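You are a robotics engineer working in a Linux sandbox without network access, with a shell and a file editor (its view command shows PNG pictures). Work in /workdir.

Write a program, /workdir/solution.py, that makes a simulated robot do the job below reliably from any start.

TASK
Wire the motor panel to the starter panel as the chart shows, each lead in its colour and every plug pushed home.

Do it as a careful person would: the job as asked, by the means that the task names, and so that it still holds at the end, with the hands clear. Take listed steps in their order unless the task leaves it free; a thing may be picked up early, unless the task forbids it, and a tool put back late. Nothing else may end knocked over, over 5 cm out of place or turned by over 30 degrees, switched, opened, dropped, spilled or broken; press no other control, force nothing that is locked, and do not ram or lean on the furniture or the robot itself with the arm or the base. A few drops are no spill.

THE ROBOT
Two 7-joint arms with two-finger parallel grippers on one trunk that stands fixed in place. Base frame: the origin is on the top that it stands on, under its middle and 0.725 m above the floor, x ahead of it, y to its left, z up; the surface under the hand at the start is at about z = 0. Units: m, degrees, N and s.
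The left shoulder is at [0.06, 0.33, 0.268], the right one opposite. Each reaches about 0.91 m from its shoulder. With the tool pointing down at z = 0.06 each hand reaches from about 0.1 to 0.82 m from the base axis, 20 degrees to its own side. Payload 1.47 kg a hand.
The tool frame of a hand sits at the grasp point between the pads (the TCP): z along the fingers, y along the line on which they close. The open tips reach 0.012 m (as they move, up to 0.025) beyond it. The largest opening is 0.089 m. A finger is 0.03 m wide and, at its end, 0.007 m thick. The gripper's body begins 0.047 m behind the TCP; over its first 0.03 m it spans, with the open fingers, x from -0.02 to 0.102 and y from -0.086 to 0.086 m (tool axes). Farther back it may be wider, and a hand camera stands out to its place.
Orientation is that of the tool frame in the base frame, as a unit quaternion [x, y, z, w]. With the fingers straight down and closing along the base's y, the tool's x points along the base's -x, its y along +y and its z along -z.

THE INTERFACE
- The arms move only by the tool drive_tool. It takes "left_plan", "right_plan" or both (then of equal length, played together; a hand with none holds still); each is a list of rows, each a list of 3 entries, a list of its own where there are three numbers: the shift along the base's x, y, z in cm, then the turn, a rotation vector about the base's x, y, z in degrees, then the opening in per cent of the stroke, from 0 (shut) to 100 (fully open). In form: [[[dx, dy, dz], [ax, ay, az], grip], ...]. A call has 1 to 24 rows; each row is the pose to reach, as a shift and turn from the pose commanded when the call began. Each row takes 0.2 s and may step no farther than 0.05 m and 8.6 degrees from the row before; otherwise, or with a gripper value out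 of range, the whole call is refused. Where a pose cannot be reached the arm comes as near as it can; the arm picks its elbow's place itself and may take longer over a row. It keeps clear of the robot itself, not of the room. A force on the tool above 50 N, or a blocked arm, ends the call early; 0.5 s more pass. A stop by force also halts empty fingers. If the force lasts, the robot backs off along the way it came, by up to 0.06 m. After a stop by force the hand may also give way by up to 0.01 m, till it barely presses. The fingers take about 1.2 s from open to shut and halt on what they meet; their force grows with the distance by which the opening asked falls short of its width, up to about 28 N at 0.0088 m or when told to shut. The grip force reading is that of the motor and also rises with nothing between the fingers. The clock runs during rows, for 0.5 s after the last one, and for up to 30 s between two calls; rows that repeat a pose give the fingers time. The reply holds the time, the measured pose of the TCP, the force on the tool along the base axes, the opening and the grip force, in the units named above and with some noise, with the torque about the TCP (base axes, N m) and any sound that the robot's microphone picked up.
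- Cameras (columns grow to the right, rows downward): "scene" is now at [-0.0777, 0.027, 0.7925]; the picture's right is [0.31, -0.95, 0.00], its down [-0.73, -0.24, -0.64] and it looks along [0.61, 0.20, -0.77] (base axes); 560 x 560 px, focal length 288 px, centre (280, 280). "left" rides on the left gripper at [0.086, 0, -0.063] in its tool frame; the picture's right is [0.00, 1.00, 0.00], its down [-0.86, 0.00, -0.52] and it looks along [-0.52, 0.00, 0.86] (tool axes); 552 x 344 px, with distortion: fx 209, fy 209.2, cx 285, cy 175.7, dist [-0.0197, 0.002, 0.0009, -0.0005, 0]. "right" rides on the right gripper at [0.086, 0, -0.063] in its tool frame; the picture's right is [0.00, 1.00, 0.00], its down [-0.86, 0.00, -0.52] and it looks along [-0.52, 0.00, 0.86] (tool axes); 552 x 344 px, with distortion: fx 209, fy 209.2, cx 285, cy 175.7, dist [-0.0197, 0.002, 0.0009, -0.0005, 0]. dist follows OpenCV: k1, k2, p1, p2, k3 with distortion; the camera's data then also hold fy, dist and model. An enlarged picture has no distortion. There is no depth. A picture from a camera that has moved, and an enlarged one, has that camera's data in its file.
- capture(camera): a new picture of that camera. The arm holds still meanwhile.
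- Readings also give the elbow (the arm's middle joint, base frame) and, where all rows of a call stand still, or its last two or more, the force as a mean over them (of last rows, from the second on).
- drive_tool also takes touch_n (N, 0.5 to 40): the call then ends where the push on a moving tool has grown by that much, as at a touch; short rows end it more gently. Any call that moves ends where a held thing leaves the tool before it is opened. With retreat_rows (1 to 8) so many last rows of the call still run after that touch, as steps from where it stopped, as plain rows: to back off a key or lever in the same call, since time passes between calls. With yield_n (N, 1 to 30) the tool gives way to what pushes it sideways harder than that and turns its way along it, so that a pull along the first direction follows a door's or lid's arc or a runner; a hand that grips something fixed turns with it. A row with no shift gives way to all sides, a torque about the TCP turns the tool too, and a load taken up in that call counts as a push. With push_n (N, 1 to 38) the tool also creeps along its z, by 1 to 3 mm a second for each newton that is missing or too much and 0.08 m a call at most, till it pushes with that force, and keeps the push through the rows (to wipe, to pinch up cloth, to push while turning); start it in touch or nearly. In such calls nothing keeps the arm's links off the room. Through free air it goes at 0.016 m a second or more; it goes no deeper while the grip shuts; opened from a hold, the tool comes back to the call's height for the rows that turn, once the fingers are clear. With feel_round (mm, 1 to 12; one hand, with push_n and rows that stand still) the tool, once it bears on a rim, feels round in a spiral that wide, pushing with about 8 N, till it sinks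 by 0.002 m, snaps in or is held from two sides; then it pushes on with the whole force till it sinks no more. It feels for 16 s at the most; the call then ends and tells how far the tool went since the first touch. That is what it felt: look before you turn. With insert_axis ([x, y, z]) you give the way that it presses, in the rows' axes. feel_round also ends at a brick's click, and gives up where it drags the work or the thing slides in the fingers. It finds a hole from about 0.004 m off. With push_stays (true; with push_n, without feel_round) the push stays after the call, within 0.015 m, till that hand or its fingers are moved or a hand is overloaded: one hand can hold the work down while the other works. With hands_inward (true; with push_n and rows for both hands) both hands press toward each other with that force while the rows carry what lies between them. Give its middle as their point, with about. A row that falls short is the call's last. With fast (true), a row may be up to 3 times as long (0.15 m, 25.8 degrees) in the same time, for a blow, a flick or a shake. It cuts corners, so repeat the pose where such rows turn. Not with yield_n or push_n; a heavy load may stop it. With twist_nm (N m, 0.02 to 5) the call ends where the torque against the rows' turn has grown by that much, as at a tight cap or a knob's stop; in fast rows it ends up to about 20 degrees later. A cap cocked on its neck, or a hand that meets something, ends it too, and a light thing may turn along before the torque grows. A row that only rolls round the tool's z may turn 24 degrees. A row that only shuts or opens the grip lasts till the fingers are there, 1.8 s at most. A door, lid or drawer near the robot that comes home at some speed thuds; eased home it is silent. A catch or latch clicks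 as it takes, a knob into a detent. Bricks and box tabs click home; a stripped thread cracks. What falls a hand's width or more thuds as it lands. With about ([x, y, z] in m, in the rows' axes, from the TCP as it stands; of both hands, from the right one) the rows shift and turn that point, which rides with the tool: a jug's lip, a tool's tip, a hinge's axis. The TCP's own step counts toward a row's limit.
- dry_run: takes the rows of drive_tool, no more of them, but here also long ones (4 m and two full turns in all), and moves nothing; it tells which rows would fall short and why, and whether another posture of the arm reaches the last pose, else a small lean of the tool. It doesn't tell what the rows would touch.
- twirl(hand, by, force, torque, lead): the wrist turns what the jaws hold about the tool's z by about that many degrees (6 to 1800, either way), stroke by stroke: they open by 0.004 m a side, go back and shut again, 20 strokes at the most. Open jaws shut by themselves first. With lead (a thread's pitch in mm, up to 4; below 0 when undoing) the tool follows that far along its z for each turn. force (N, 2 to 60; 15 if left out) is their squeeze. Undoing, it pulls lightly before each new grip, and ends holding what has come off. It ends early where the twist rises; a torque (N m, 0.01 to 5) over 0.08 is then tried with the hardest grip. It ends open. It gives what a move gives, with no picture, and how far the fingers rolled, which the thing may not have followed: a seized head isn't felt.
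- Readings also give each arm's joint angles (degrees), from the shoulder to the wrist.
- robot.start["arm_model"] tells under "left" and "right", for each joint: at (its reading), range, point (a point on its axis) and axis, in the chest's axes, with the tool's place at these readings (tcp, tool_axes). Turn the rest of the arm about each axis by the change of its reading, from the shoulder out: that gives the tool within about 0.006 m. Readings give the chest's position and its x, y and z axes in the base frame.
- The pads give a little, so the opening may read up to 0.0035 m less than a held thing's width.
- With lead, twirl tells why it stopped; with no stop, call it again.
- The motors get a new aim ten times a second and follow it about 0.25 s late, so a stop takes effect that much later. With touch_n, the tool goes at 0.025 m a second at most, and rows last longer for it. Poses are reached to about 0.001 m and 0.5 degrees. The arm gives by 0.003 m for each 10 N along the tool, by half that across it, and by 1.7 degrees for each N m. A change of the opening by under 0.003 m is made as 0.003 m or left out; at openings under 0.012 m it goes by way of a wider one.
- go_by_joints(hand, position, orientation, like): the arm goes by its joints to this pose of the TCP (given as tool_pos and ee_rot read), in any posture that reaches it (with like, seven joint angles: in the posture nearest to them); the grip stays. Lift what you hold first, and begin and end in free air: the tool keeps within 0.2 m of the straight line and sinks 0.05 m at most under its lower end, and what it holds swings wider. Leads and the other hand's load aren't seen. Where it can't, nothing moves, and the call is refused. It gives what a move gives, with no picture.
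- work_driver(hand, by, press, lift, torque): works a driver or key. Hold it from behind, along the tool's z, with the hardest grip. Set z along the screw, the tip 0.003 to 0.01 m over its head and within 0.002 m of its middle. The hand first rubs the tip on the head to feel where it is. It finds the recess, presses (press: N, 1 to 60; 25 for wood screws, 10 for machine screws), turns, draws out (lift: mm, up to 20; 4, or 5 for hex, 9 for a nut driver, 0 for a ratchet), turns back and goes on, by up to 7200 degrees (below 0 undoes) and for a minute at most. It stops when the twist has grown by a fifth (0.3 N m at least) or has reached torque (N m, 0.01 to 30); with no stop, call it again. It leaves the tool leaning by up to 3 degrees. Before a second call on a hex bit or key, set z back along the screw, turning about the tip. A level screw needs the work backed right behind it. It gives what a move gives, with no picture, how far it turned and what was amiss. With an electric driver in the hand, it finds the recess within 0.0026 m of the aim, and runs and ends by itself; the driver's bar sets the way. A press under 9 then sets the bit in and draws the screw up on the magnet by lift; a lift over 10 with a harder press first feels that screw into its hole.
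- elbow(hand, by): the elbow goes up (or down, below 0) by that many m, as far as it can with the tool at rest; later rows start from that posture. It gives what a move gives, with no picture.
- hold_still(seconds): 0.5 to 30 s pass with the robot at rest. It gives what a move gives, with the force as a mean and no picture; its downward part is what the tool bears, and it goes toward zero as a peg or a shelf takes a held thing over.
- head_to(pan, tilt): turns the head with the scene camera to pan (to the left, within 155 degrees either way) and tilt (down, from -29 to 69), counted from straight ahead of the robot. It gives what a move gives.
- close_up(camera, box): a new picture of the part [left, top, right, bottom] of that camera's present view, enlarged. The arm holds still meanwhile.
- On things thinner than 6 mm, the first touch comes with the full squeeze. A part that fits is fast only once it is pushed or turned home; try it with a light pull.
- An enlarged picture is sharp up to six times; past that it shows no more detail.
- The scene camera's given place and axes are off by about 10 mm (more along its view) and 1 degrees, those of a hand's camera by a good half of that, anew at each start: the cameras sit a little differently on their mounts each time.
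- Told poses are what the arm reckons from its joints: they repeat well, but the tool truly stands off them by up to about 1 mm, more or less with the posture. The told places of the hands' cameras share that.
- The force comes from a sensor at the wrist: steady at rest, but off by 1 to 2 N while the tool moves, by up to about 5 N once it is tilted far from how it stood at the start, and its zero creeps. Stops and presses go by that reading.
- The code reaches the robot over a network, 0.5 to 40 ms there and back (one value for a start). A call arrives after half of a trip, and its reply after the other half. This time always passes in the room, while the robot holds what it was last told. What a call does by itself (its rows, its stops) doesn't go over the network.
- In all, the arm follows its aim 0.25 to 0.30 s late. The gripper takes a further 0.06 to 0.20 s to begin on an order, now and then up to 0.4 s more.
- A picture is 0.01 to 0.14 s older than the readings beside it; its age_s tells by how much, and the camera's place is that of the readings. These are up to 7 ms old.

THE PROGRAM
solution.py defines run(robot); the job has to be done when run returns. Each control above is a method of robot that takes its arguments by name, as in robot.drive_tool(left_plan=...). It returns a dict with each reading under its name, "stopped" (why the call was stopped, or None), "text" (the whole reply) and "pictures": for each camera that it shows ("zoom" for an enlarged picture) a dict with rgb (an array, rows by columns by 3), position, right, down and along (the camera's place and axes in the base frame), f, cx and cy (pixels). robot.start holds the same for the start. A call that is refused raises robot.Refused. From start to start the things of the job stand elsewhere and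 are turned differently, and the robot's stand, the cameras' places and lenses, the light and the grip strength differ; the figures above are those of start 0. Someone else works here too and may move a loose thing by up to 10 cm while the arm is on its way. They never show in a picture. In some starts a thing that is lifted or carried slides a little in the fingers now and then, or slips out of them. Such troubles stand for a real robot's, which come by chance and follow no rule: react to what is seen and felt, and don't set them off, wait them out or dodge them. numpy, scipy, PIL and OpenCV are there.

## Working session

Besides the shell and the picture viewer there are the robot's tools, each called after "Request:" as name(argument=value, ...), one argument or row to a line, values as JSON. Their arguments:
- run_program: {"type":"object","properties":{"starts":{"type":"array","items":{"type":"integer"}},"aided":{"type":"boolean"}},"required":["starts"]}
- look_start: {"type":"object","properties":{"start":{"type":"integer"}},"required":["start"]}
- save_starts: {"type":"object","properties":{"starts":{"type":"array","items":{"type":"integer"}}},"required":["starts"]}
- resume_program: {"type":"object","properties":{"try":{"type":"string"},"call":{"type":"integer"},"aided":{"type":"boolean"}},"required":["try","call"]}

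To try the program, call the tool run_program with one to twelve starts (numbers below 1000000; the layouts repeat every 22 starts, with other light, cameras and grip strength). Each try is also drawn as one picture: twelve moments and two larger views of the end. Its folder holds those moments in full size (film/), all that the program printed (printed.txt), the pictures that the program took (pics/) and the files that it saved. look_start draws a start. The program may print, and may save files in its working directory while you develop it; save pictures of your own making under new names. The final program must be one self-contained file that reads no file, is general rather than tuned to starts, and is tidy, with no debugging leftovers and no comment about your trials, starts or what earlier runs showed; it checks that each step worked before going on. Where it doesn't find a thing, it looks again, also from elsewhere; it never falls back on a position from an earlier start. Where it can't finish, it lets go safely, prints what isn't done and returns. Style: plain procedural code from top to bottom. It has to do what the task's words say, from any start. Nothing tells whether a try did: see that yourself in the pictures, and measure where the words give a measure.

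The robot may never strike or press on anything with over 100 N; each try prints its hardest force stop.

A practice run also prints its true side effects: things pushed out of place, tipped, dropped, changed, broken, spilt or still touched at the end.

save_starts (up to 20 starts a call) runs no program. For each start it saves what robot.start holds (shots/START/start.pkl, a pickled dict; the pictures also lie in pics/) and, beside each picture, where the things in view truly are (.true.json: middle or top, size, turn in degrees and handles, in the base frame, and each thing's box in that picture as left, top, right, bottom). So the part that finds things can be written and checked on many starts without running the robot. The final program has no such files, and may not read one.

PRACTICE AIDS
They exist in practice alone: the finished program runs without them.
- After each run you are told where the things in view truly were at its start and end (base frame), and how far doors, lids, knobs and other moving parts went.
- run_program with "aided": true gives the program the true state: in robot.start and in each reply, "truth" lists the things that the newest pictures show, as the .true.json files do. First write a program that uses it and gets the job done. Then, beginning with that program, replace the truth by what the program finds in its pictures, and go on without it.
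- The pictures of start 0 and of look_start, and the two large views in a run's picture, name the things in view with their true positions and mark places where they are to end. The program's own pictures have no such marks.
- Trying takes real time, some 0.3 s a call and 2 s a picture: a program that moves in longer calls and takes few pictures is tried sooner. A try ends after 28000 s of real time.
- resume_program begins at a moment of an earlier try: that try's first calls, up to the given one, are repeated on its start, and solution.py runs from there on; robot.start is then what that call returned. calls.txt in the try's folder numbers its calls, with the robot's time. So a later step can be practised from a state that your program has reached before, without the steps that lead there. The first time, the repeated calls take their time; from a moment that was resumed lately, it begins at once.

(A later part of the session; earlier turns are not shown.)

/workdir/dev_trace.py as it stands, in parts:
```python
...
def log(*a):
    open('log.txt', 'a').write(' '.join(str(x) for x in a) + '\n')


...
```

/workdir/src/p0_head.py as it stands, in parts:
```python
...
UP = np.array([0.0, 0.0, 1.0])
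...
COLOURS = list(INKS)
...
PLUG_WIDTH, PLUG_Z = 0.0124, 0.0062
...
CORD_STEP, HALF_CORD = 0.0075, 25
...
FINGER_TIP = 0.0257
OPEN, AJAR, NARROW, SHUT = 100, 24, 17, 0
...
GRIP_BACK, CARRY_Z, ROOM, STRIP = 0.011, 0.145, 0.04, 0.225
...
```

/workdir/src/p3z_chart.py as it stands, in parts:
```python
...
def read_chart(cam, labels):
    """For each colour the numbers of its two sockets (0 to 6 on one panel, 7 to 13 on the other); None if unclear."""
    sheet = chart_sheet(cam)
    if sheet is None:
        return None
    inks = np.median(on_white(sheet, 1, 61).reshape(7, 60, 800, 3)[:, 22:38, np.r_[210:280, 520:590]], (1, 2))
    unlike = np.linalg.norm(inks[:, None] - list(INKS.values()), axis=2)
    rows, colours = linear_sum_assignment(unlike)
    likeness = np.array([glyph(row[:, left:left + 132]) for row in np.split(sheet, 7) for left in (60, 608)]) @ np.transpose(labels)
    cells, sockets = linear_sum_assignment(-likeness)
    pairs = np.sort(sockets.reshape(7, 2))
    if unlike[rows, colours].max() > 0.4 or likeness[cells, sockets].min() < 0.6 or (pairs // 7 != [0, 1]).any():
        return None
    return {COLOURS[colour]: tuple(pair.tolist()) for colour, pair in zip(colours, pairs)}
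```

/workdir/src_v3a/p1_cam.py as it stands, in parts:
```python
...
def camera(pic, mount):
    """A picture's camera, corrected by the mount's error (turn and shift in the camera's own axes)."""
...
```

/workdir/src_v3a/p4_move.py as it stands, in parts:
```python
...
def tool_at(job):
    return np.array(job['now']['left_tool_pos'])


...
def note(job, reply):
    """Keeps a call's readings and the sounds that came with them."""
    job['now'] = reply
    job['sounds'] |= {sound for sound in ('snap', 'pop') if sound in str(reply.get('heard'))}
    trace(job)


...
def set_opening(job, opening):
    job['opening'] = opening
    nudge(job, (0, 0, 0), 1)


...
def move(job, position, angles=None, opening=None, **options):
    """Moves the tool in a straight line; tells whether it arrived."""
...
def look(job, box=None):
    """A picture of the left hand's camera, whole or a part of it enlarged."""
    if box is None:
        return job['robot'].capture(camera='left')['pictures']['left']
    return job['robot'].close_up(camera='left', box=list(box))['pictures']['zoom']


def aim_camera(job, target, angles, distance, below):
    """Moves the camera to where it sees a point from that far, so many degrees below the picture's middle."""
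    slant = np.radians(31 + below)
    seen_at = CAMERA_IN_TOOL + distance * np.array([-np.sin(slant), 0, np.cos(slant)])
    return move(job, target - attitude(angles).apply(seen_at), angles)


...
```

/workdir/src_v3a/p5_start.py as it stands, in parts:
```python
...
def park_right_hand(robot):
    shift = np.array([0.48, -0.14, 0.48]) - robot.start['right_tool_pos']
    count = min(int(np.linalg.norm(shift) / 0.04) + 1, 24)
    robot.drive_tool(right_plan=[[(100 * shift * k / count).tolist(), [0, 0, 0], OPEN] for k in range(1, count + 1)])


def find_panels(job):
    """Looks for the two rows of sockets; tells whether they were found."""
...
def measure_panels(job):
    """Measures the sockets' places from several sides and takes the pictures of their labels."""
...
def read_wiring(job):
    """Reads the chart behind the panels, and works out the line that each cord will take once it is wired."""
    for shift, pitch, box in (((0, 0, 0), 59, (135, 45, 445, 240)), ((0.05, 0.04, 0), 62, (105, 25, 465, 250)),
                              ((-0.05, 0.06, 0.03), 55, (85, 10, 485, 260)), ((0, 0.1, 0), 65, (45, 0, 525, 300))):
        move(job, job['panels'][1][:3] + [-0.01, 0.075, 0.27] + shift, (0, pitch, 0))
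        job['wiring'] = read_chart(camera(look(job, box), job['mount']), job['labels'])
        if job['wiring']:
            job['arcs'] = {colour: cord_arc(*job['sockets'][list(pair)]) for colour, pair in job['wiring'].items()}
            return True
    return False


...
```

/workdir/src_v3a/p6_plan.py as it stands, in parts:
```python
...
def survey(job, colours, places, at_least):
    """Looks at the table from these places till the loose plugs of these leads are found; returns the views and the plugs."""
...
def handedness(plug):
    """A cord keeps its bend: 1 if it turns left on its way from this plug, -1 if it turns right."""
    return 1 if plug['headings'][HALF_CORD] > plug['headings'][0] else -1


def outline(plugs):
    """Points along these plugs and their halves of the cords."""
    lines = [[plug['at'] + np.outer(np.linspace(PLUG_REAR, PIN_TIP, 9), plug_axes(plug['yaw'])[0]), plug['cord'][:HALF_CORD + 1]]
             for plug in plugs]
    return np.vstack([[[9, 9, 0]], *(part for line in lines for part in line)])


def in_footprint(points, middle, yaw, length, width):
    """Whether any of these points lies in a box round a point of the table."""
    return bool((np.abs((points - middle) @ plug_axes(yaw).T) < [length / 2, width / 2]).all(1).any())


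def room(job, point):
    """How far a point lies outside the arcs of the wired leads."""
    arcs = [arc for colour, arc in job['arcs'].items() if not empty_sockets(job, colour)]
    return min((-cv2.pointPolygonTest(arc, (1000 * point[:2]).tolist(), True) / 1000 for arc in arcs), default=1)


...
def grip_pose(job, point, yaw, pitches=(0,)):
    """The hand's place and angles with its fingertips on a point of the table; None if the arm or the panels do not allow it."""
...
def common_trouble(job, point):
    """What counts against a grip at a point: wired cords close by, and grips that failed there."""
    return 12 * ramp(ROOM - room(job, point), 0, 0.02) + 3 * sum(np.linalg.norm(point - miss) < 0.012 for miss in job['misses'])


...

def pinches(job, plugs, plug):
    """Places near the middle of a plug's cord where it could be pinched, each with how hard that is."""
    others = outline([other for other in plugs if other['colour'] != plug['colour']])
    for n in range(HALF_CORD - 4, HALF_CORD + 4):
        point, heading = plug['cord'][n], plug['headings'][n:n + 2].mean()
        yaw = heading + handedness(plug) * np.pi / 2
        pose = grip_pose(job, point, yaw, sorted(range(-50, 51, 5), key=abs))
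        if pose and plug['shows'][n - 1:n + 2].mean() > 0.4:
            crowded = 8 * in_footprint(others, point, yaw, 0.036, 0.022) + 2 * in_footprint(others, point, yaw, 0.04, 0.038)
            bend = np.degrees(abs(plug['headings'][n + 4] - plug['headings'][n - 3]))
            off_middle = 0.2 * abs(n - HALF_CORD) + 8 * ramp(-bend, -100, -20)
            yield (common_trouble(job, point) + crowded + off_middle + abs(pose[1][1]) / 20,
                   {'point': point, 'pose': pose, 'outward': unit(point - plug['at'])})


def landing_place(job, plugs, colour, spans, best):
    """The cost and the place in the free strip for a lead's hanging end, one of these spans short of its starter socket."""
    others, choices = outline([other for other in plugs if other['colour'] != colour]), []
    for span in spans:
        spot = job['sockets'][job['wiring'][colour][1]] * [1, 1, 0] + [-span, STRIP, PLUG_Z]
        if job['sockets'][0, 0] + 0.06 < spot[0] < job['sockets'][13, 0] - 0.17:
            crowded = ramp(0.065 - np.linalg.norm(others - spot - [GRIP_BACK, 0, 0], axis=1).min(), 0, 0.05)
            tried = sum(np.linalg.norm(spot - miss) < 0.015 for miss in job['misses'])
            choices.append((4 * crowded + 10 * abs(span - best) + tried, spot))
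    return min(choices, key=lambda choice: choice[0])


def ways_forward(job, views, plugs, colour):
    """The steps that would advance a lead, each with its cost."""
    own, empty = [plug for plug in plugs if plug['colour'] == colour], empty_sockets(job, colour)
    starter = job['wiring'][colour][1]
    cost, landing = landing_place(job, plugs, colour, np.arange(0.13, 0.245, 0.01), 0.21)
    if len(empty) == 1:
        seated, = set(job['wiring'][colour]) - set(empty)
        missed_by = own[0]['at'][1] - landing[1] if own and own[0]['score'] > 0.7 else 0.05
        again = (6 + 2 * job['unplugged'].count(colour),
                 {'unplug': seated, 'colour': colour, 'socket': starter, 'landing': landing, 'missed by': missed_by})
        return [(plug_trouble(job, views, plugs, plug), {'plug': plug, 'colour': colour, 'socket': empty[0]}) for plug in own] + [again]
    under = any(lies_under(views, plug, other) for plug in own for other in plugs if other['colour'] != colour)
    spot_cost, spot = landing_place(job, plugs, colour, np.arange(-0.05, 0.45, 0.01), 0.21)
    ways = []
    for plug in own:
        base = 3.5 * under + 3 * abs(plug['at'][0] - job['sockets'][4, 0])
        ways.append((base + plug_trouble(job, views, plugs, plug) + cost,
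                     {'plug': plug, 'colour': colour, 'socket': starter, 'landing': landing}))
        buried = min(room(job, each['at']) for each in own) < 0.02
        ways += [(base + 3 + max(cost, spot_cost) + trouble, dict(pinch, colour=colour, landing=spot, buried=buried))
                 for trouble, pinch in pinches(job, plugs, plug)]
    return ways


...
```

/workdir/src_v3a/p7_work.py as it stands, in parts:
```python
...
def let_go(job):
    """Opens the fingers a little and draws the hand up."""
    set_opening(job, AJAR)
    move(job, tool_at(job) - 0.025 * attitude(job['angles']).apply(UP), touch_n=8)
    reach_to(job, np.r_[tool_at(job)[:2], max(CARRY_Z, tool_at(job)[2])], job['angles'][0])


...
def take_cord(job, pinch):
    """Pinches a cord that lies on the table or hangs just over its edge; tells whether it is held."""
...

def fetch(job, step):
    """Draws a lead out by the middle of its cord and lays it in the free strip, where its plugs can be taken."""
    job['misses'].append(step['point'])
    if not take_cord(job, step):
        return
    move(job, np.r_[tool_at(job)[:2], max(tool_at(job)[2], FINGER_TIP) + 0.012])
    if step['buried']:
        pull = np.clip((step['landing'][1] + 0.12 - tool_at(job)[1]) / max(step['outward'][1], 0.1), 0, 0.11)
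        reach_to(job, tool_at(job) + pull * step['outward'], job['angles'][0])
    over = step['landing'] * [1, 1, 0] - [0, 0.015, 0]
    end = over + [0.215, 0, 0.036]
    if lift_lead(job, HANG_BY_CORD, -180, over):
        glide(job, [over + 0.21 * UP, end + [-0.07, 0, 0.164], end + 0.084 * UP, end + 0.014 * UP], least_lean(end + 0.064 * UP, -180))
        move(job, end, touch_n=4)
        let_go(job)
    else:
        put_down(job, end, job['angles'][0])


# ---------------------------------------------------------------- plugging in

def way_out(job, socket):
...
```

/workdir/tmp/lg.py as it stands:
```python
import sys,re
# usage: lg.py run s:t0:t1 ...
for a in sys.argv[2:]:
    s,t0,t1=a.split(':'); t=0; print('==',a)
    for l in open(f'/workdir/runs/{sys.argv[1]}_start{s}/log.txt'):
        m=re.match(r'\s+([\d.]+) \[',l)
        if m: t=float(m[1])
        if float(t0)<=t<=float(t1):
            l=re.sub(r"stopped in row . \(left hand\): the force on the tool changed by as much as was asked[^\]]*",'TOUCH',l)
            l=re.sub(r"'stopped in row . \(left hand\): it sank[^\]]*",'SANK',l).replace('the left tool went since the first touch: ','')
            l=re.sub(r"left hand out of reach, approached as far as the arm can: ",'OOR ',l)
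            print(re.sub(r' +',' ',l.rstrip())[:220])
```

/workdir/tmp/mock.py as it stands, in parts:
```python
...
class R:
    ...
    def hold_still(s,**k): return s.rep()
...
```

View /workdir/tmp/a.png

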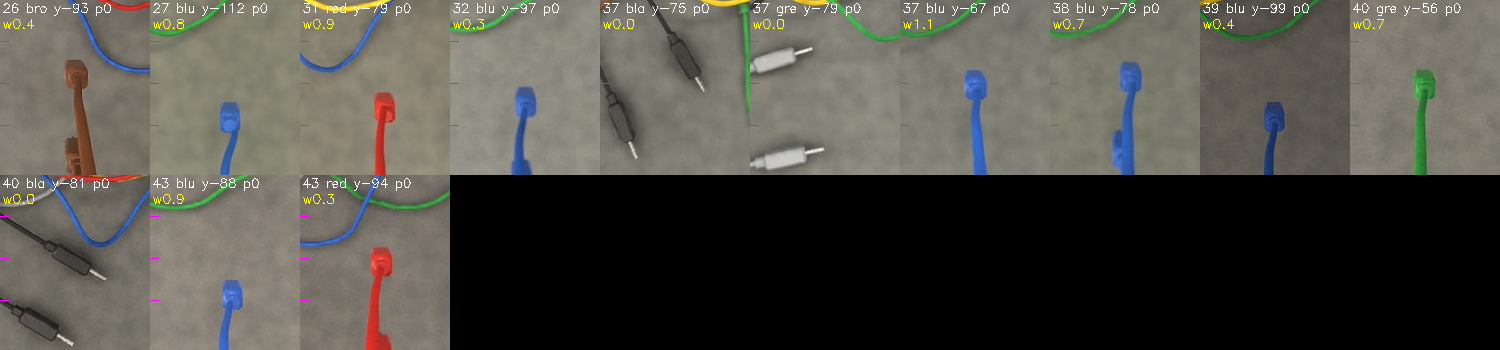

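```bash
cd /workdir; python - <<'E'
s=open('src/p5_start.py').read()
a=s.index('    for shift, pitch, box in'); b=s.index("        if job['wiring']:")
s=s[:a]+'''    for yaw, pitch, distance, half in ((10, 59, 0.43, 150), (30, 59, 0.43, 150), (20, 45, 0.43, 150), (5, 65, 0.5, 200)):
        aim_camera(job, job['panels'][1][:3] + [0.07, -0.25, 0.165], (yaw, pitch, 0), distance, -8)
        box = (285 - half, round(146 - 0.63 * half), 285 + half, round(146 + 0.63 * half))
        job['wiring'] = read_chart(camera(look(job, box), job['mount']), job['labels'])
'''+s[b:]
open('src/p5_start.py','w').write(s)
s=open('src/p3z_chart.py').read()
s=s.replace('unlike[rows, colours].max() > 0.4','unlike[rows, colours].max() > 0.45')
open('src/p3z_chart.py','w').write(s)

s=open('src/p6_plan.py').read()
a=s.index('def pinches'); b=s.index('def landing_place')
s=s[:a]+'''def pinches(job, plugs, plug):
    """Places on a plug's cord where it could be pinched, each with how hard that is; the cord's middle is best."""
    others = outline([other for other in plugs if other['colour'] != plug['colour']])
    for n in range(7, HALF_CORD + 3):
        point, heading = plug['cord'][n], plug['headings'][n:n + 2].mean()
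        yaw = heading + handedness(plug) * np.pi / 2
        pose = grip_pose(job, point, yaw, sorted(range(-50, 51, 5), key=abs))
        if pose and plug['shows'][n - 1:n + 2].mean() > 0.4:
            crowded = 8 * in_footprint(others, point, yaw, 0.036, 0.022) + 2 * in_footprint(others, point, yaw, 0.04, 0.038)
            off_middle = 2 * np.log1p(abs(n - HALF_CORD) / 4)
            yield (common_trouble(job, point) + crowded + off_middle + abs(pose[1][1]) / 20,
                   {'point': point, 'pose': pose, 'length': CORD_STEP * (0.93 * n + 3.6)})


def free_place(job, own):
    """The nearest place to which a lead's plugs can be drawn so that they lie in reach and clear of the wired cords."""
    place = np.mean([plug['at'] for plug in own], 0)
    place[:2] = np.clip(place[0], *(job['sockets'][[2, 12], 0])), min(place[1] + 0.05, job['sockets'][0, 1] + STRIP - 0.01)
    while place[1] < job['sockets'][0, 1] + STRIP - 0.015 and min(room(job, place + [x, 0, 0]) for x in (-0.03, 0.03)) < ROOM + 0.01:
        place[1] += 0.005
    return place


'''+s[b:]
s=s.replace('''    spot_cost, spot = landing_place(job, plugs, colour, np.arange(-0.05, 0.45, 0.01), 0.21)
''','')
s=s.replace('''        buried = min(room(job, each['at']) for each in own) < 0.02
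        ways += [(base + 3 + max(cost, spot_cost) + trouble, dict(pinch, colour=colour, landing=spot, buried=buried))
''','''        drag = {'colour': colour, 'from': np.mean([each['at'] for each in own], 0), 'to': free_place(job, own)}
        ways += [(base + 3 + cost + trouble, {**pinch, **drag})
''')
open('src/p6_plan.py','w').write(s)

s=open('src/p7_work.py').read()
a=s.index('def fetch'); b=s.index('# ---------------------------------------------------------------- plugging in')
s=s[:a]+'''def fetch(job, step):
    """Draws a lead along the table by its cord till its plugs lie where they can be taken."""
    job['misses'].append(step['point'])
    if not take_cord(job, step):
        return
    first, last = (np.arctan2(*(end - step['from'])[1::-1]) for end in (step['point'], step['to']))
    swing = (last - first + np.pi) % (2 * np.pi) - np.pi
    radius, (yaw, pitch, _) = np.linalg.norm(step['point'] - step['from']), job['angles']
    way = np.array([np.cos(last), np.sin(last), 0])
    height = (FINGER_TIP + 0.012 - PLUG_Z) * UP
    path = [(step['from'] + radius * np.array([np.cos(first + share * swing), np.sin(first + share * swing), 0]),
             (np.clip(yaw + np.degrees(share * swing), -255, 70), pitch, 0)) for share in np.linspace(0, 1, 2 + int(abs(swing) / 0.5))]
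    path.append((step['to'] + step['length'] * way, (path[-1][1][0], 0, 0)))
    for place, angles in path:
        move(job, place + height, angles)
    move(job, tool_at(job) - 0.014 * way - 0.06 * UP, touch_n=3)
    set_opening(job, AJAR)
    let_go(job)


'''+s[b:]
open('src/p7_work.py','w').write(s)
E
cat exp.sh; cat > exp_d1.py <<'E'


def run(robot):
    job = {'robot': robot, 'now': robot.start, 'opening': OPEN, 'angles': np.zeros(3), 'mount': np.zeros(6), 'sounds': set(),
           'seated': set(), 'misses': [], 'unplugged': [], 'hangs': {colour: np.array([0, 0.07, 0]) for colour in COLOURS}}
    park_right_hand(robot)
    if not (find_panels(job) and measure_panels(job) and read_wiring(job)):
        print('Nothing is wired: the panels or the chart could not be made out.')
        return
    near, far = job['sockets'][[0, 13], 0]
    wide = [(near + 0.01, 0.166, 0.47), (far - 0.07, 0.166, 0.47)]
    views, plugs = survey(job, COLOURS, wide, 2)
    for colour, y in (('brown', .29), ('blue', .31), ('green', .33), ('black', .29), ('yellow', .29)):
        own = [p for p in plugs if p['colour'] == colour]
        ways = [w for p in own for w in pinches(job, plugs, p)]
        if not ways:
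            continue
        step = min(ways, key=lambda w: w[0])[1]
        step['from'] = np.mean([p['at'] for p in own], 0)
        step['to'] = free_place(job, own)
        step['to'][1] = y
        log('STEP', colour, step['point'][:2].round(3), step['pose'][1], step['length'], step['from'][:2].round(3), step['to'][:2].round(3))
        fetch(job, step)
        out = []
        for wait in (0, 30):
            if wait:
                note(job, robot.hold_still(seconds=wait))
            _, ps = survey(job, [colour], [(step['to'][0], 0.2, 0.36)], 1)
            out.append(sorted((round(1e3 * p['at'][0]), round(1e3 * p['at'][1]), round(np.degrees(p['yaw']))) for p in ps))
        log('RES', colour, step['to'][:2].round(3), out)
E
./exp.sh exp_d1.py
```

```text
#!/bin/bash
cd /workdir; cat src/p*.py dev_trace.py $1 > solution.py; python -c "import ast;ast.parse(open('/workdir/solution.py').read())"
```

Request:
run_program(
  starts=[29,35,44,45,46,47],
)

```text
start 29: the program ran to its end; ended at 342 s after 117 calls; force stops 0; side effects: sd brown a on the floor; sd brown b on the floor; sd blue a on the floor; sd blue b on the floor; sd green a on the floor; sd green b on the floor; picture: runs/024_start29/film.png
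truly, at the start (base frame, m): brown test lead middle [0.494, 0.273, 0.003]; brown plug middle [0.516, 0.151, 0.006], turned 177.0 degrees; brown plug middle [0.46, 0.154, 0.006], turned 177.0 degrees; black test lead middle [0.836, 0.216, 0.003]; black plug middle [0.867, 0.097, 0.006], turned -178.0 degrees; black plug middle [0.811, 0.095, 0.006], turned -178.0 degrees; grey test lead middle [0.288, 0.281, 0.005]; grey plug middle [0.336, 0.166, 0.006], turned -171.0 degrees; grey plug middle [0.284, 0.16, 0.006], turned -168.0 degrees; red test lead middle [0.695, 0.267, 0.003]; red plug middle [0.726, 0.148, 0.006], turned -178.0 degrees; red plug middle [0.67, 0.147, 0.006], turned -178.0 degrees; yellow test lead middle [0.212, 0.223, 0.004]; yellow plug middle [0.19, 0.103, 0.006], turned 159.0 degrees; yellow plug middle [0.14, 0.124, 0.006], turned 157.0 degrees; blue test lead middle [0.591, 0.297, 0.003]
truly, at the end (base frame, m): brown plug middle [0.457, 0.386, -0.718], turned -156.0 degrees; brown plug middle [0.458, 0.355, -0.718], turned -133.0 degrees; black test lead middle [0.63, 0.38, 0.002]; black plug middle [0.711, 0.29, 0.006], turned -152.0 degrees; black plug middle [0.684, 0.275, 0.006], turned -137.0 degrees; grey test lead middle [0.441, 0.317, 0.003]; grey plug middle [0.369, 0.216, 0.006], turned 136.0 degrees; grey plug middle [0.362, 0.234, 0.006], turned 149.0 degrees; red test lead middle [0.626, 0.301, 0.003]; red plug middle [0.671, 0.207, 0.006], turned -175.0 degrees; red plug middle [0.666, 0.176, 0.006], turned -156.0 degrees; yellow test lead middle [0.424, 0.376, 0.0]; yellow plug middle [0.361, 0.271, 0.006], turned 139.0 degrees; yellow plug middle [0.329, 0.304, 0.006], turned 143.0 degrees; green plug middle [0.335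, 0.551, -0.719], turned -74.0 degrees

start 35: the program ran to its end; ended at 334 s after 115 calls; force stops 0; side effects: sd green a on the floor; sd green b on the floor; picture: runs/024_start35/film.png
truly, at the start (base frame, m): brown test lead middle [0.516, 0.268, 0.003]; brown plug middle [0.537, 0.147, 0.006], turned 177.0 degrees; brown plug middle [0.481, 0.15, 0.006], turned 177.0 degrees; black test lead middle [0.745, 0.276, 0.005]; black plug middle [0.783, 0.158, 0.006], turned -151.0 degrees; grey test lead middle [0.289, 0.259, 0.003]; grey plug middle [0.322, 0.14, 0.006], turned -178.0 degrees; grey plug middle [0.266, 0.138, 0.006], turned -178.0 degrees; red test lead middle [0.712, 0.26, 0.003]; red plug middle [0.734, 0.129, 0.006], turned 178.0 degrees; red plug middle [0.673, 0.154, 0.006], turned -177.0 degrees; yellow test lead middle [0.207, 0.129, 0.003]; yellow plug middle [0.2, 0.006, 0.006], turned 164.0 degrees; yellow plug middle [0.146, 0.022, 0.006], turned 164.0 degrees; blue test lead middle [0.594, 0.268, 0.003]; blue plug middle [0.63, 0.15, 0.006], turned -176.0 degrees
truly, at the end (base frame, m): brown test lead middle [0.514, 0.276, 0.003]; brown plug middle [0.539, 0.157, 0.006], turned 173.0 degrees; brown plug middle [0.481, 0.157, 0.006], turned -177.0 degrees; black test lead middle [0.654, 0.388, 0.001]; black plug middle [0.743, 0.303, 0.006], turned -144.0 degrees; black plug middle [0.708, 0.281, 0.008], turned -138.0 degrees; grey test lead middle [0.382, 0.337, 0.002]; grey plug middle [0.354, 0.217, 0.006], turned 159.0 degrees; grey plug middle [0.343, 0.228, 0.006], turned 166.0 degrees; red test lead middle [0.67, 0.301, 0.003]; red plug middle [0.689, 0.189, 0.006], turned -177.0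 degrees; red plug middle [0.675, 0.177, 0.006], turned -171.0 degrees; yellow test lead middle [0.395, 0.394, 0.003]; yellow plug middle [0.338, 0.294, 0.006], turned 137.0 degrees; yellow plug middle [0.321, 0.298, 0.006], turned 155.0 degrees; blue test lead middle [0.591, 0.437, -0.029]

start 44: the program ran to its end; ended at 346 s after 122 calls; force stops 0; side effects: sd brown a on the floor; sd brown b on the floor; sd green a on the floor; sd green b on the floor; picture: runs/024_start44/film.png
truly, at the start (base frame, m): brown test lead middle [0.486, 0.273, 0.003]; brown plug middle [0.526, 0.157, 0.006], turned -175.0 degrees; brown plug middle [0.47, 0.151, 0.006], turned -175.0 degrees; black test lead middle [0.838, 0.237, 0.003]; black plug middle [0.857, 0.116, 0.006], turned -180.0 degrees; black plug middle [0.801, 0.119, 0.006], turned 173.0 degrees; grey test lead middle [0.359, 0.376, 0.001]; grey plug middle [0.385, 0.256, 0.006], turned 179.0 degrees; grey plug middle [0.329, 0.257, 0.006], turned 179.0 degrees; red test lead middle [0.743, 0.262, 0.003]; red plug middle [0.728, 0.14, 0.006], turned 161.0 degrees; red plug middle [0.676, 0.16, 0.006], turned 158.0 degrees; yellow test lead middle [0.211, 0.291, 0.003]; yellow plug middle [0.247, 0.173, 0.006], turned -176.0 degrees; yellow plug middle [0.191, 0.169, 0.006], turned -176.0 degrees; blue test lead middle [0.571, 0.306, 0.003]
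truly, at the end (base frame, m): brown test lead middle [0.704, 0.6, -0.721]; brown plug middle [0.541, 0.624, -0.719], turned -86.0 degrees; brown plug middle [0.727, 0.438, -0.719], turned -5.0 degrees; black test lead middle [0.624, 0.375, 0.003]; black plug middle [0.704, 0.286, 0.006], turned -147.0 degrees; black plug middle [0.691, 0.278, 0.007], turned -134.0 degrees; grey test lead middle [0.46, 0.417, -0.019]; grey plug middle [0.447, 0.305, 0.006], turned 163.0 degrees; grey plug middle [0.432, 0.304, 0.006], turned 174.0 degrees; red test lead middle [0.666, 0.334, 0.003]; red plug middle [0.664, 0.223, 0.006], turned 180.0 degrees; red plug middle [0.651, 0.209, 0.006], turned 178.0 degrees; yellow test lead middle [0.421, 0.372, 0.003]; yellow plug middle [0.366, 0.267, 0.006], turned 138.0 degrees; yellow plug middle [0.326, 0.293, 0.006], turned 142.0 degrees; blue test lead middle [0.575, 0.435, -0.031]

start 45: the program ran to its end; ended at 326 s after 111 calls; force stops 0; side effects: none; picture: runs/024_start45/film.png
truly, at the start (base frame, m): brown test lead middle [0.55, 0.332, 0.003]; brown plug middle [0.593, 0.217, 0.006], turned -173.0 degrees; brown plug middle [0.537, 0.21, 0.006], turned -173.0 degrees; black test lead middle [0.835, 0.263, 0.003]; black plug middle [0.854, 0.142, 0.006], turned 176.0 degrees; black plug middle [0.798, 0.146, 0.006], turned 176.0 degrees; grey test lead middle [0.296, 0.318, 0.004]; grey plug middle [0.327, 0.198, 0.006], turned -177.0 degrees; grey plug middle [0.275, 0.197, 0.006], turned 179.0 degrees; red test lead middle [0.716, 0.284, 0.003]; red plug middle [0.728, 0.162, 0.006], turned 172.0 degrees; red plug middle [0.672, 0.17, 0.006], turned 172.0 degrees; yellow test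 lead middle [0.231, 0.37, 0.001]; yellow plug middle [0.226, 0.252, 0.006], turned 162.0 degrees; yellow plug middle [0.173, 0.258, 0.006], turned 165.0 degrees; blue test lead middle [0.565, 0.238, 0.004]
truly, at the end (base frame, m): brown test lead middle [0.567, 0.418, -0.012]; brown plug middle [0.588, 0.304, 0.006], turned 169.0 degrees; brown plug middle [0.543, 0.302, 0.006], turned -171.0 degrees; black test lead middle [0.629, 0.37, 0.006]; black plug middle [0.713, 0.284, 0.006], turned -151.0 degrees; black plug middle [0.697, 0.273, 0.007], turned -132.0 degrees; grey test lead middle [0.296, 0.318, 0.003]; grey plug middle [0.327, 0.198, 0.006], turned -176.0 degrees; grey plug middle [0.276, 0.197, 0.006], turned 179.0 degrees; red test lead middle [0.649, 0.322, 0.003]; red plug middle [0.68, 0.209, 0.006], turned -176.0 degrees; red plug middle [0.666, 0.202, 0.006], turned -163.0 degrees; yellow test lead middle [0.231, 0.371, 0.0]; yellow plug middle [0.226, 0.252, 0.006], turned 161.0 degrees; yellow plug middle [0.173, 0.26, 0.006], turned 166.0 degrees; blue test lead middle [0.568, 0.266, 0.006]

start 46: the program ran to its end; ended at 349 s after 118 calls; force stops 0; side effects: sd brown a on the floor; sd brown b on the floor; picture: runs/024_start46/film.png
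truly, at the start (base frame, m): brown test lead middle [0.482, 0.258, 0.003]; brown plug middle [0.529, 0.144, 0.006], turned -170.0 degrees; brown plug middle [0.474, 0.135, 0.006], turned -170.0 degrees; black test lead middle [0.882, 0.235, 0.003]; black plug middle [0.873, 0.112, 0.006], turned 163.0 degrees; black plug middle [0.82, 0.128, 0.006], turned 163.0 degrees; grey test lead middle [0.296, 0.255, 0.003]; grey plug middle [0.325, 0.136, 0.006], turned -180.0 degrees; grey plug middle [0.269, 0.135, 0.006], turned -180.0 degrees; red test lead middle [0.719, 0.256, 0.003]; red plug middle [0.727, 0.133, 0.006], turned 171.0 degrees; red plug middle [0.672, 0.142, 0.006], turned 171.0 degrees; yellow test lead middle [0.191, 0.16, 0.003]; yellow plug middle [0.195, 0.037, 0.006], turned 169.0 degrees; yellow plug middle [0.14, 0.048, 0.006], turned 169.0 degrees; blue test lead middle [0.586, 0.303, 0.003]
truly, at the end (base frame, m): brown test lead middle [0.742, 0.602, -0.721]; brown plug middle [0.585, 0.586, -0.719], turned -68.0 degrees; brown plug middle [0.771, 0.449, -0.719], turned -9.0 degrees; black test lead middle [0.62, 0.368, 0.007]; black plug middle [0.705, 0.282, 0.006], turned -146.0 degrees; black plug middle [0.691, 0.275, 0.008], turned -132.0 degrees; grey test lead middle [0.38, 0.322, 0.003]; grey plug middle [0.36, 0.202, 0.006], turned 163.0 degrees; grey plug middle [0.348, 0.21, 0.006], turned 168.0 degrees; red test lead middle [0.66, 0.306, 0.003]; red plug middle [0.671, 0.191, 0.006], turned 178.0 degrees; red plug middle [0.657, 0.183, 0.006], turned -174.0 degrees; yellow test lead middle [0.401, 0.385, 0.004]; yellow plug middle [0.34, 0.283, 0.006], turned 141.0 degrees; yellow plug middle [0.328, 0.291, 0.006],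 turned 152.0 degrees; blue test lead middle [0.585, 0.437, -0.029]

start 47: the program ran to its end; ended at 334 s after 112 calls; force stops 0; side effects: sd green a on the floor; sd green b on the floor; picture: runs/024_start47/film.png
truly, at the start (base frame, m): brown test lead middle [0.56, 0.245, 0.003]; brown plug middle [0.529, 0.126, 0.006], turned 152.0 degrees; brown plug middle [0.479, 0.151, 0.006], turned 153.0 degrees; black test lead middle [0.754, 0.193, 0.003]; black plug middle [0.84, 0.105, 0.006], turned -148.0 degrees; black plug middle [0.793, 0.075, 0.006], turned -148.0 degrees; grey test lead middle [0.277, 0.272, 0.003]; grey plug middle [0.337, 0.164, 0.006], turned -161.0 degrees; grey plug middle [0.283, 0.149, 0.006], turned -170.0 degrees; red test lead middle [0.648, 0.259, 0.005]; red plug middle [0.724, 0.16, 0.006], turned -156.0 degrees; red plug middle [0.673, 0.14, 0.006], turned -154.0 degrees; yellow test lead middle [0.2, 0.199, 0.003]; yellow plug middle [0.182, 0.076, 0.006], turned 159.0 degrees; yellow plug middle [0.131, 0.099, 0.006], turned 158.0 degrees; blue test lead middle [0.604, 0.281, 0.005]
truly, at the end (base frame, m): brown test lead middle [0.535, 0.399, -0.008]; brown plug middle [0.55, 0.27, 0.006], turned 180.0 degrees; brown plug middle [0.497, 0.295, 0.006], turned 173.0 degrees; black test lead middle [0.757, 0.194, 0.003]; black plug middle [0.84, 0.105, 0.006], turned -148.0 degrees; black plug middle [0.793, 0.075, 0.006], turned -148.0 degrees; grey test lead middle [0.349, 0.345, 0.003]; grey plug middle [0.436, 0.257, 0.006], turned -140.0 degrees; grey plug middle [0.42, 0.255, 0.006], turned -133.0 degrees; red test lead middle [0.674, 0.338, 0.003]; red plug middle [0.694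, 0.221, 0.006], turned 178.0 degrees; red plug middle [0.651, 0.215, 0.006], turned -180.0 degrees; yellow test lead middle [0.421, 0.369, 0.002]; yellow plug middle [0.362, 0.262, 0.007], turned 138.0 degrees; yellow plug middle [0.324, 0.294, 0.006], turned 144.0 degrees; blue test lead middle [0.606, 0.43, -0.016]
```

```bash
cd /workdir; for s in 29 35 44 45 46 47; do echo == $s; grep "^STEP\|^RES\|thud\|left the tool" runs/024_start$s/log.txt | sed -E "s/ +/ /g; s/F \[.*w / /; s/J \[.*//" | cut -c1-150; done; cd tmp; python lg.py 024 29:40:75 | cut -c1-110
```

```text
== 29
STEP brown [0.497 0.352] (-87.5, 0, 0) 0.201375 [0.489 0.152] [0.489 0.29 ]
RES brown [0.489 0.29 ] [[(440, 303, 0), (549, 306, 4)], [(441, 304, 0), (549, 306, 3)]]
STEP blue [0.586 0.375] (-82.5, 0, 0) 0.201375 [0.598 0.176] [0.598 0.31 ]
RES blue [0.598 0.31 ] [[(568, 310, 7), (653, 318, -4)], [(567, 310, 7), (653, 319, -4)]]
STEP green [0.399 0.338] (-85.99999999999997, 0, 0) 0.201375 [0.403 0.136] [0.403 0.33 ]
RES green [0.403 0.33 ] [[(339, 334, -10), (438, 346, 2)], [(339, 334, -10), (438, 346, 2)]]
STEP black [0.83 0.294] (-86.5, -15, 0) 0.201375 [0.838 0.096] [0.701 0.29 ]
 241.8 [0.5924, 0.4423, -0.0226] [-54. -0. -0.]  0.0208 ['heard: thud'] 
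 243.4 [0.5922, 0.4422, 0.0023] [-54. -0. -0.]  0.0211 ['heard: thud'] 
RES black [0.701 0.29 ] [[(684, 272, 43), (711, 287, 29)], [(684, 272, 43), (710, 288, 29)]]
STEP yellow [0.226 0.299] (-77.0, 20, 0) 0.187425 [0.164 0.111] [0.334 0.29 ]
 296.7 [0.4628, 0.4258, 0.0378] [-102. -0. -0.]  0.0023 ['heard: thud, thud, thud, thud'] 
RES yellow [0.334 0.29 ] [[(329, 302, -37), (362, 268, -40)], [(329, 302, -37), (362, 269, -41)]]
== 35
STEP brown [0.522 0.349] (-93.5, 0, 0) 0.201375 [0.509 0.149] [0.509 0.29 ]
RES brown [0.509 0.29 ] [[(481, 157, 3), (538, 157, -11)], [(481, 158, 3), (539, 158, -11)]]
STEP blue [0.593 0.348] (-91.5, 0, 0) 0.201375 [0.603 0.147] [0.603 0.31 ]
RES blue [0.603 0.31 ] [[(559, 317, 3), (661, 313, 3)], [(559, 317, 3), (660, 314, 3)]]
STEP green [0.42 0.437] (-98.99999999999997, 0, 0) 0.201375 [0.42 0.24] [0.42 0.33]
RES green [0.42 0.33] [[(355, 339, -10), (472, 328, 5)], [(355, 339, -10), (472, 328, 5)]]
STEP black [0.706 0.283] (25.0, 0, 0) 0.1386 [0.807 0.172] [0.7 0.29]
RES black [0.7 0.29] [[(708, 280, 42), (742, 301, 37)], [(708, 281, 42), (743, 302, 37)]]
STEP yellow [0.226 0.207] (-107.49999999999994, 10, 0) 0.201375 [0.173 0.017] [0.334 0.29 ]
 286.1 [0.4354, 0.4628, 0.0396] [-123. -0. -0.]  0.0028 ['heard: thud, thud'] 
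RES yellow [0.334 0.29 ] [[(338, 294, -43)], [(338, 294, -43)]]
== 44
STEP brown [0.482 0.353] (-92.0, 0, 0) 0.201375 [0.497 0.153] [0.497 0.29 ]
RES brown [0.497 0.29 ] [[(434, 296, -2), (528, 294, -7)], [(434, 296, -2), (528, 294, -7)]]
STEP blue [0.557 0.385] (-81.5, 0, 0) 0.201375 [0.598 0.188] [0.598 0.31 ]
RES blue [0.598 0.31 ] [[(551, 312, 2), (659, 317, 4)], [(551, 312, 0), (659, 317, 3)]]
STEP green [0.357 0.34 ] (-102.5, 0, 0) 0.18045 [0.391 0.155] [0.391 0.33 ]
 177.2 [0.39, 0.4954, -0.0221] [-113. -0. 0.]  0.0029 ['heard: thud, thud'] 
RES green [0.391 0.33 ] [[(323, 324, 0), (428, 322, 15)], [(323, 324, 0), (428, 322, 15)]]
STEP black [0.843 0.317] (-96.5, -20, 0) 0.201375 [0.83 0.117] [0.699 0.29 ]
RES black [0.699 0.29 ] [[(703, 286, 33)], [(703, 287, 33)]]
STEP yellow [0.203 0.367] (-87.5, 20, 0) 0.201375 [0.218 0.17 ] [0.333 0.29 ]
 299.3 [0.4727, 0.4354, 0.0386] [-136. 0. 0.]  0.0023 ['heard: thud, thud'] 
RES yellow [0.333 0.29 ] [[(325, 291, -38), (365, 266, -41)], [(325, 292, -38), (364, 265, -41)]]
== 45
STEP brown [0.541 0.41 ] (-83.0, 0, 0) 0.201375 [0.566 0.212] [0.566 0.29 ]
RES brown [0.566 0.29 ] [[(545, 301, 10), (590, 303, -10)], [(545, 301, 9), (589, 302, -10)]]
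STEP blue [0.56 0.312] (-81.0, 0, 0) 0.201375 [0.569 0.118] [0.569 0.31 ]
RES blue [0.569 0.31 ] [[(539, 144, -3), (600, 147, -2)], [(539, 144, -3), (600, 148, -2)]]
STEP green [0.347 0.397] (-79.49999999999997, 0, 0) 0.201375 [0.392 0.201] [0.392 0.33 ]
RES green [0.392 0.33 ] [[(328, 350, -15), (447, 330, 7)], [(328, 350, -15), (447, 329, 7)]]
STEP black [0.842 0.342] (-98.5, -20, 0) 0.201375 [0.828 0.142] [0.702 0.29 ]
RES black [0.702 0.29 ] [[(654, 388, -150), (714, 283, 30)], [(656, 389, 46), (715, 283, 30)]]
STEP yellow [0.239 0.438] (-84.99999999999989, 10, 0) 0.201375 [0.201 0.253] [0.335 0.29 ]
RES yellow [0.335 0.29 ] [[(175, 259, -15), (228, 251, -18)], [(175, 259, -15), (228, 251, -18)]]
== 46
STEP brown [0.464 0.337] (-80.0, 0, 0) 0.201375 [0.503 0.139] [0.503 0.29 ]
RES brown [0.503 0.29 ] [[(430, 297, -5), (543, 286, -2)], [(431, 297, -5), (543, 287, 0)]]
STEP blue [0.576 0.382] (-89.5, 0, 0) 0.201375 [0.609 0.183] [0.609 0.31 ]
RES blue [0.609 0.31 ] [[(553, 318, 2), (651, 306, -2)], [(552, 317, 0), (651, 306, -2)]]
STEP green [0.378 0.329] (-85.0, 0, 0) 0.201375 [0.396 0.128] [0.396 0.33 ]
 178.3 [0.3957, 0.5303, 0.0373] [-90. -0. -0.]  0.0036 ['heard: thud, thud, thud'] 
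RES green [0.396 0.33 ] [[(332, 336, -7), (431, 333, -5)], [(332, 338, -8), (431, 333, -5)]]
STEP black [0.903 0.314] (-108.99999999999994, -40, 0) 0.201375 [0.849 0.121] [0.702 0.29 ]
RES black [0.702 0.29 ] [[(646, 363, -142), (704, 281, 34)], [(647, 364, -142), (705, 283, 34)]]
STEP yellow [0.208 0.235] (-115.0, 15, 0) 0.201375 [0.167 0.038] [0.335 0.29 ]
RES yellow [0.335 0.29 ] [[(329, 289, -28), (342, 280, -38)], [(329, 289, -28), (342, 280, -38)]]
== 47
STEP brown [0.552 0.29 ] (-31.49999999999997, 0, 0) 0.14557499999999998 [0.505 0.138] [0.505 0.29 ]
RES brown [0.505 0.29 ] [[(497, 291, -4), (552, 268, -2)], [(498, 292, -3), (552, 269, -2)]]
STEP blue [0.599 0.362] (-84.5, 0, 0) 0.201375 [0.604 0.16 ] [0.604 0.31 ]
RES blue [0.604 0.31 ] [[(562, 308, -2), (636, 319, -13)], [(563, 308, -2), (638, 319, -13)]]
STEP green [0.411 0.347] (-92.0, 0, 0) 0.201375 [0.405 0.146] [0.405 0.33 ]
RES green [0.405 0.33 ] [[(344, 342, -11), (473, 335, 5)], [(343, 341, -11), (472, 336, 5)]]
STEP black [0.715 0.263] (-66.99999999999989, 0, 0) 0.201375 [0.818 0.089] [0.7 0.29]
RES black [0.7 0.29] [[(841, 104, 33)], [(787, 84, 32), (840, 105, 33)]]
STEP yellow [0.219 0.276] (-94.99999999999997, 20, 0) 0.19440000000000002 [0.155 0.087] [0.334 0.29 ]
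 288.3 [0.4619, 0.4355, 0.0385] [-118. 0. -0.]  0.0029 ['heard: thud, thud, thud, thud'] 
RES yellow [0.334 0.29 ] [[(324, 293, -37), (362, 261, -43)], [(324, 293, -35), (363, 261, -41)]]
== 29:40:75
 48.7 [0.497, 0.3503, 0.1648] [-88. -0. -0.] F [-0.1, -0.3, 0.1] w 0.0149 J [-99, 11, 99, 129, -14, 53, 10]
 49.6 [0.4983, 0.3525, 0.0976] [-87. 0. -0.] F [-0.1, -0.3, 0.2] w 0.0149 J [-71, 16, 68, 133, -22, 43, 16]
 50.6 [0.4966, 0.3512, 0.0482] [-87. 0. -0.] F [-0.4, 0.0, 0.1] w 0.0149 J [-60, 23, 57, 134, -32, 38, 23]
 52.5 [0.4973, 0.3516, 0.0253] [-87. -0. -0.] F [0.2, -0.2, 0.2] w 0.0149 ["TOUCH] J [-57, 27, 52, 134, -38, 3
 53.9 [0.4972, 0.3516, 0.0251] [-87. -0. -0.] F [-0.3, -0.3, -0.1] w 0.0036 J [-57, 27, 52, 134, -38, 35, 27]
 54.7 [0.4967, 0.3523, 0.0378] [-87. -0. -0.] F [-0.1, -0.4, -0.6] w 0.0036 J [-59, 25, 55, 134, -35, 37, 25]
 55.5 [0.4884, 0.3509, 0.0376] [-85. -0. -0.] F [0.1, -0.1, -0.3] w 0.0036 J [-60, 23, 55, 136, -34, 36, 27]
 56.8 [0.4894, 0.4914, 0.0378] [-85. -0. -0.] F [0.0, -0.2, -0.3] w 0.0036 J [-72, 27, 51, 129, -35, 38, 9]
 59.9 [0.4888, 0.4772, -0.0221] [-85. -0. -0.] F [-0.3, -0.2, -0.2] w 0.0036 J [-63, 34, 41, 129, -44, 32, 18]
 61.0 [0.4888, 0.4772, -0.0221] [-85. -0. -0.] F [0.0, -0.2, 0.5] w 0.0215 J [-63, 34, 41, 129, -44, 32, 18]
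 61.8 [0.4888, 0.4772, -0.0221] [-85. -0. -0.] F [0.1, -0.3, 0.2] w 0.0215 J [-63, 34, 41, 129, -44, 32, 18]
 63.4 [0.4891, 0.4773, 0.0031] [-85. -0. -0.] F [0.0, 0.1, -0.2] w 0.0215 J [-66, 31, 45, 130, -40, 34, 14]
 64.7 [0.4886, 0.4773, 0.1445] [-85. -0. -0.] F [0.3, -0.3, 0.2] w 0.0215 J [-89, 9, 71, 128, -11, 50, -5]
! posture 71.0
 66.9 [0.4885, 0.2499, 0.3309] [-85. -0. 0.] F [-0.2, -0.2, 0.1] w 0.0888 J [-71, -28, 65, 108, 26, 85, -6]
 69.7 [0.4886, 0.2493, 0.3298] [-0. -0. 0.] F [-0.1, -0.2, 0.0] w 0.0888 J [-22, -10, 30, 109, 5, 79, 96]
 70.8 [0.4886, 0.2097, 0.2762] [ 0. -16. -0.] F [0.2, -0.5, 0.1] w 0.0888 J [-17, -2, 40, 111, -14, 78, 116]
```

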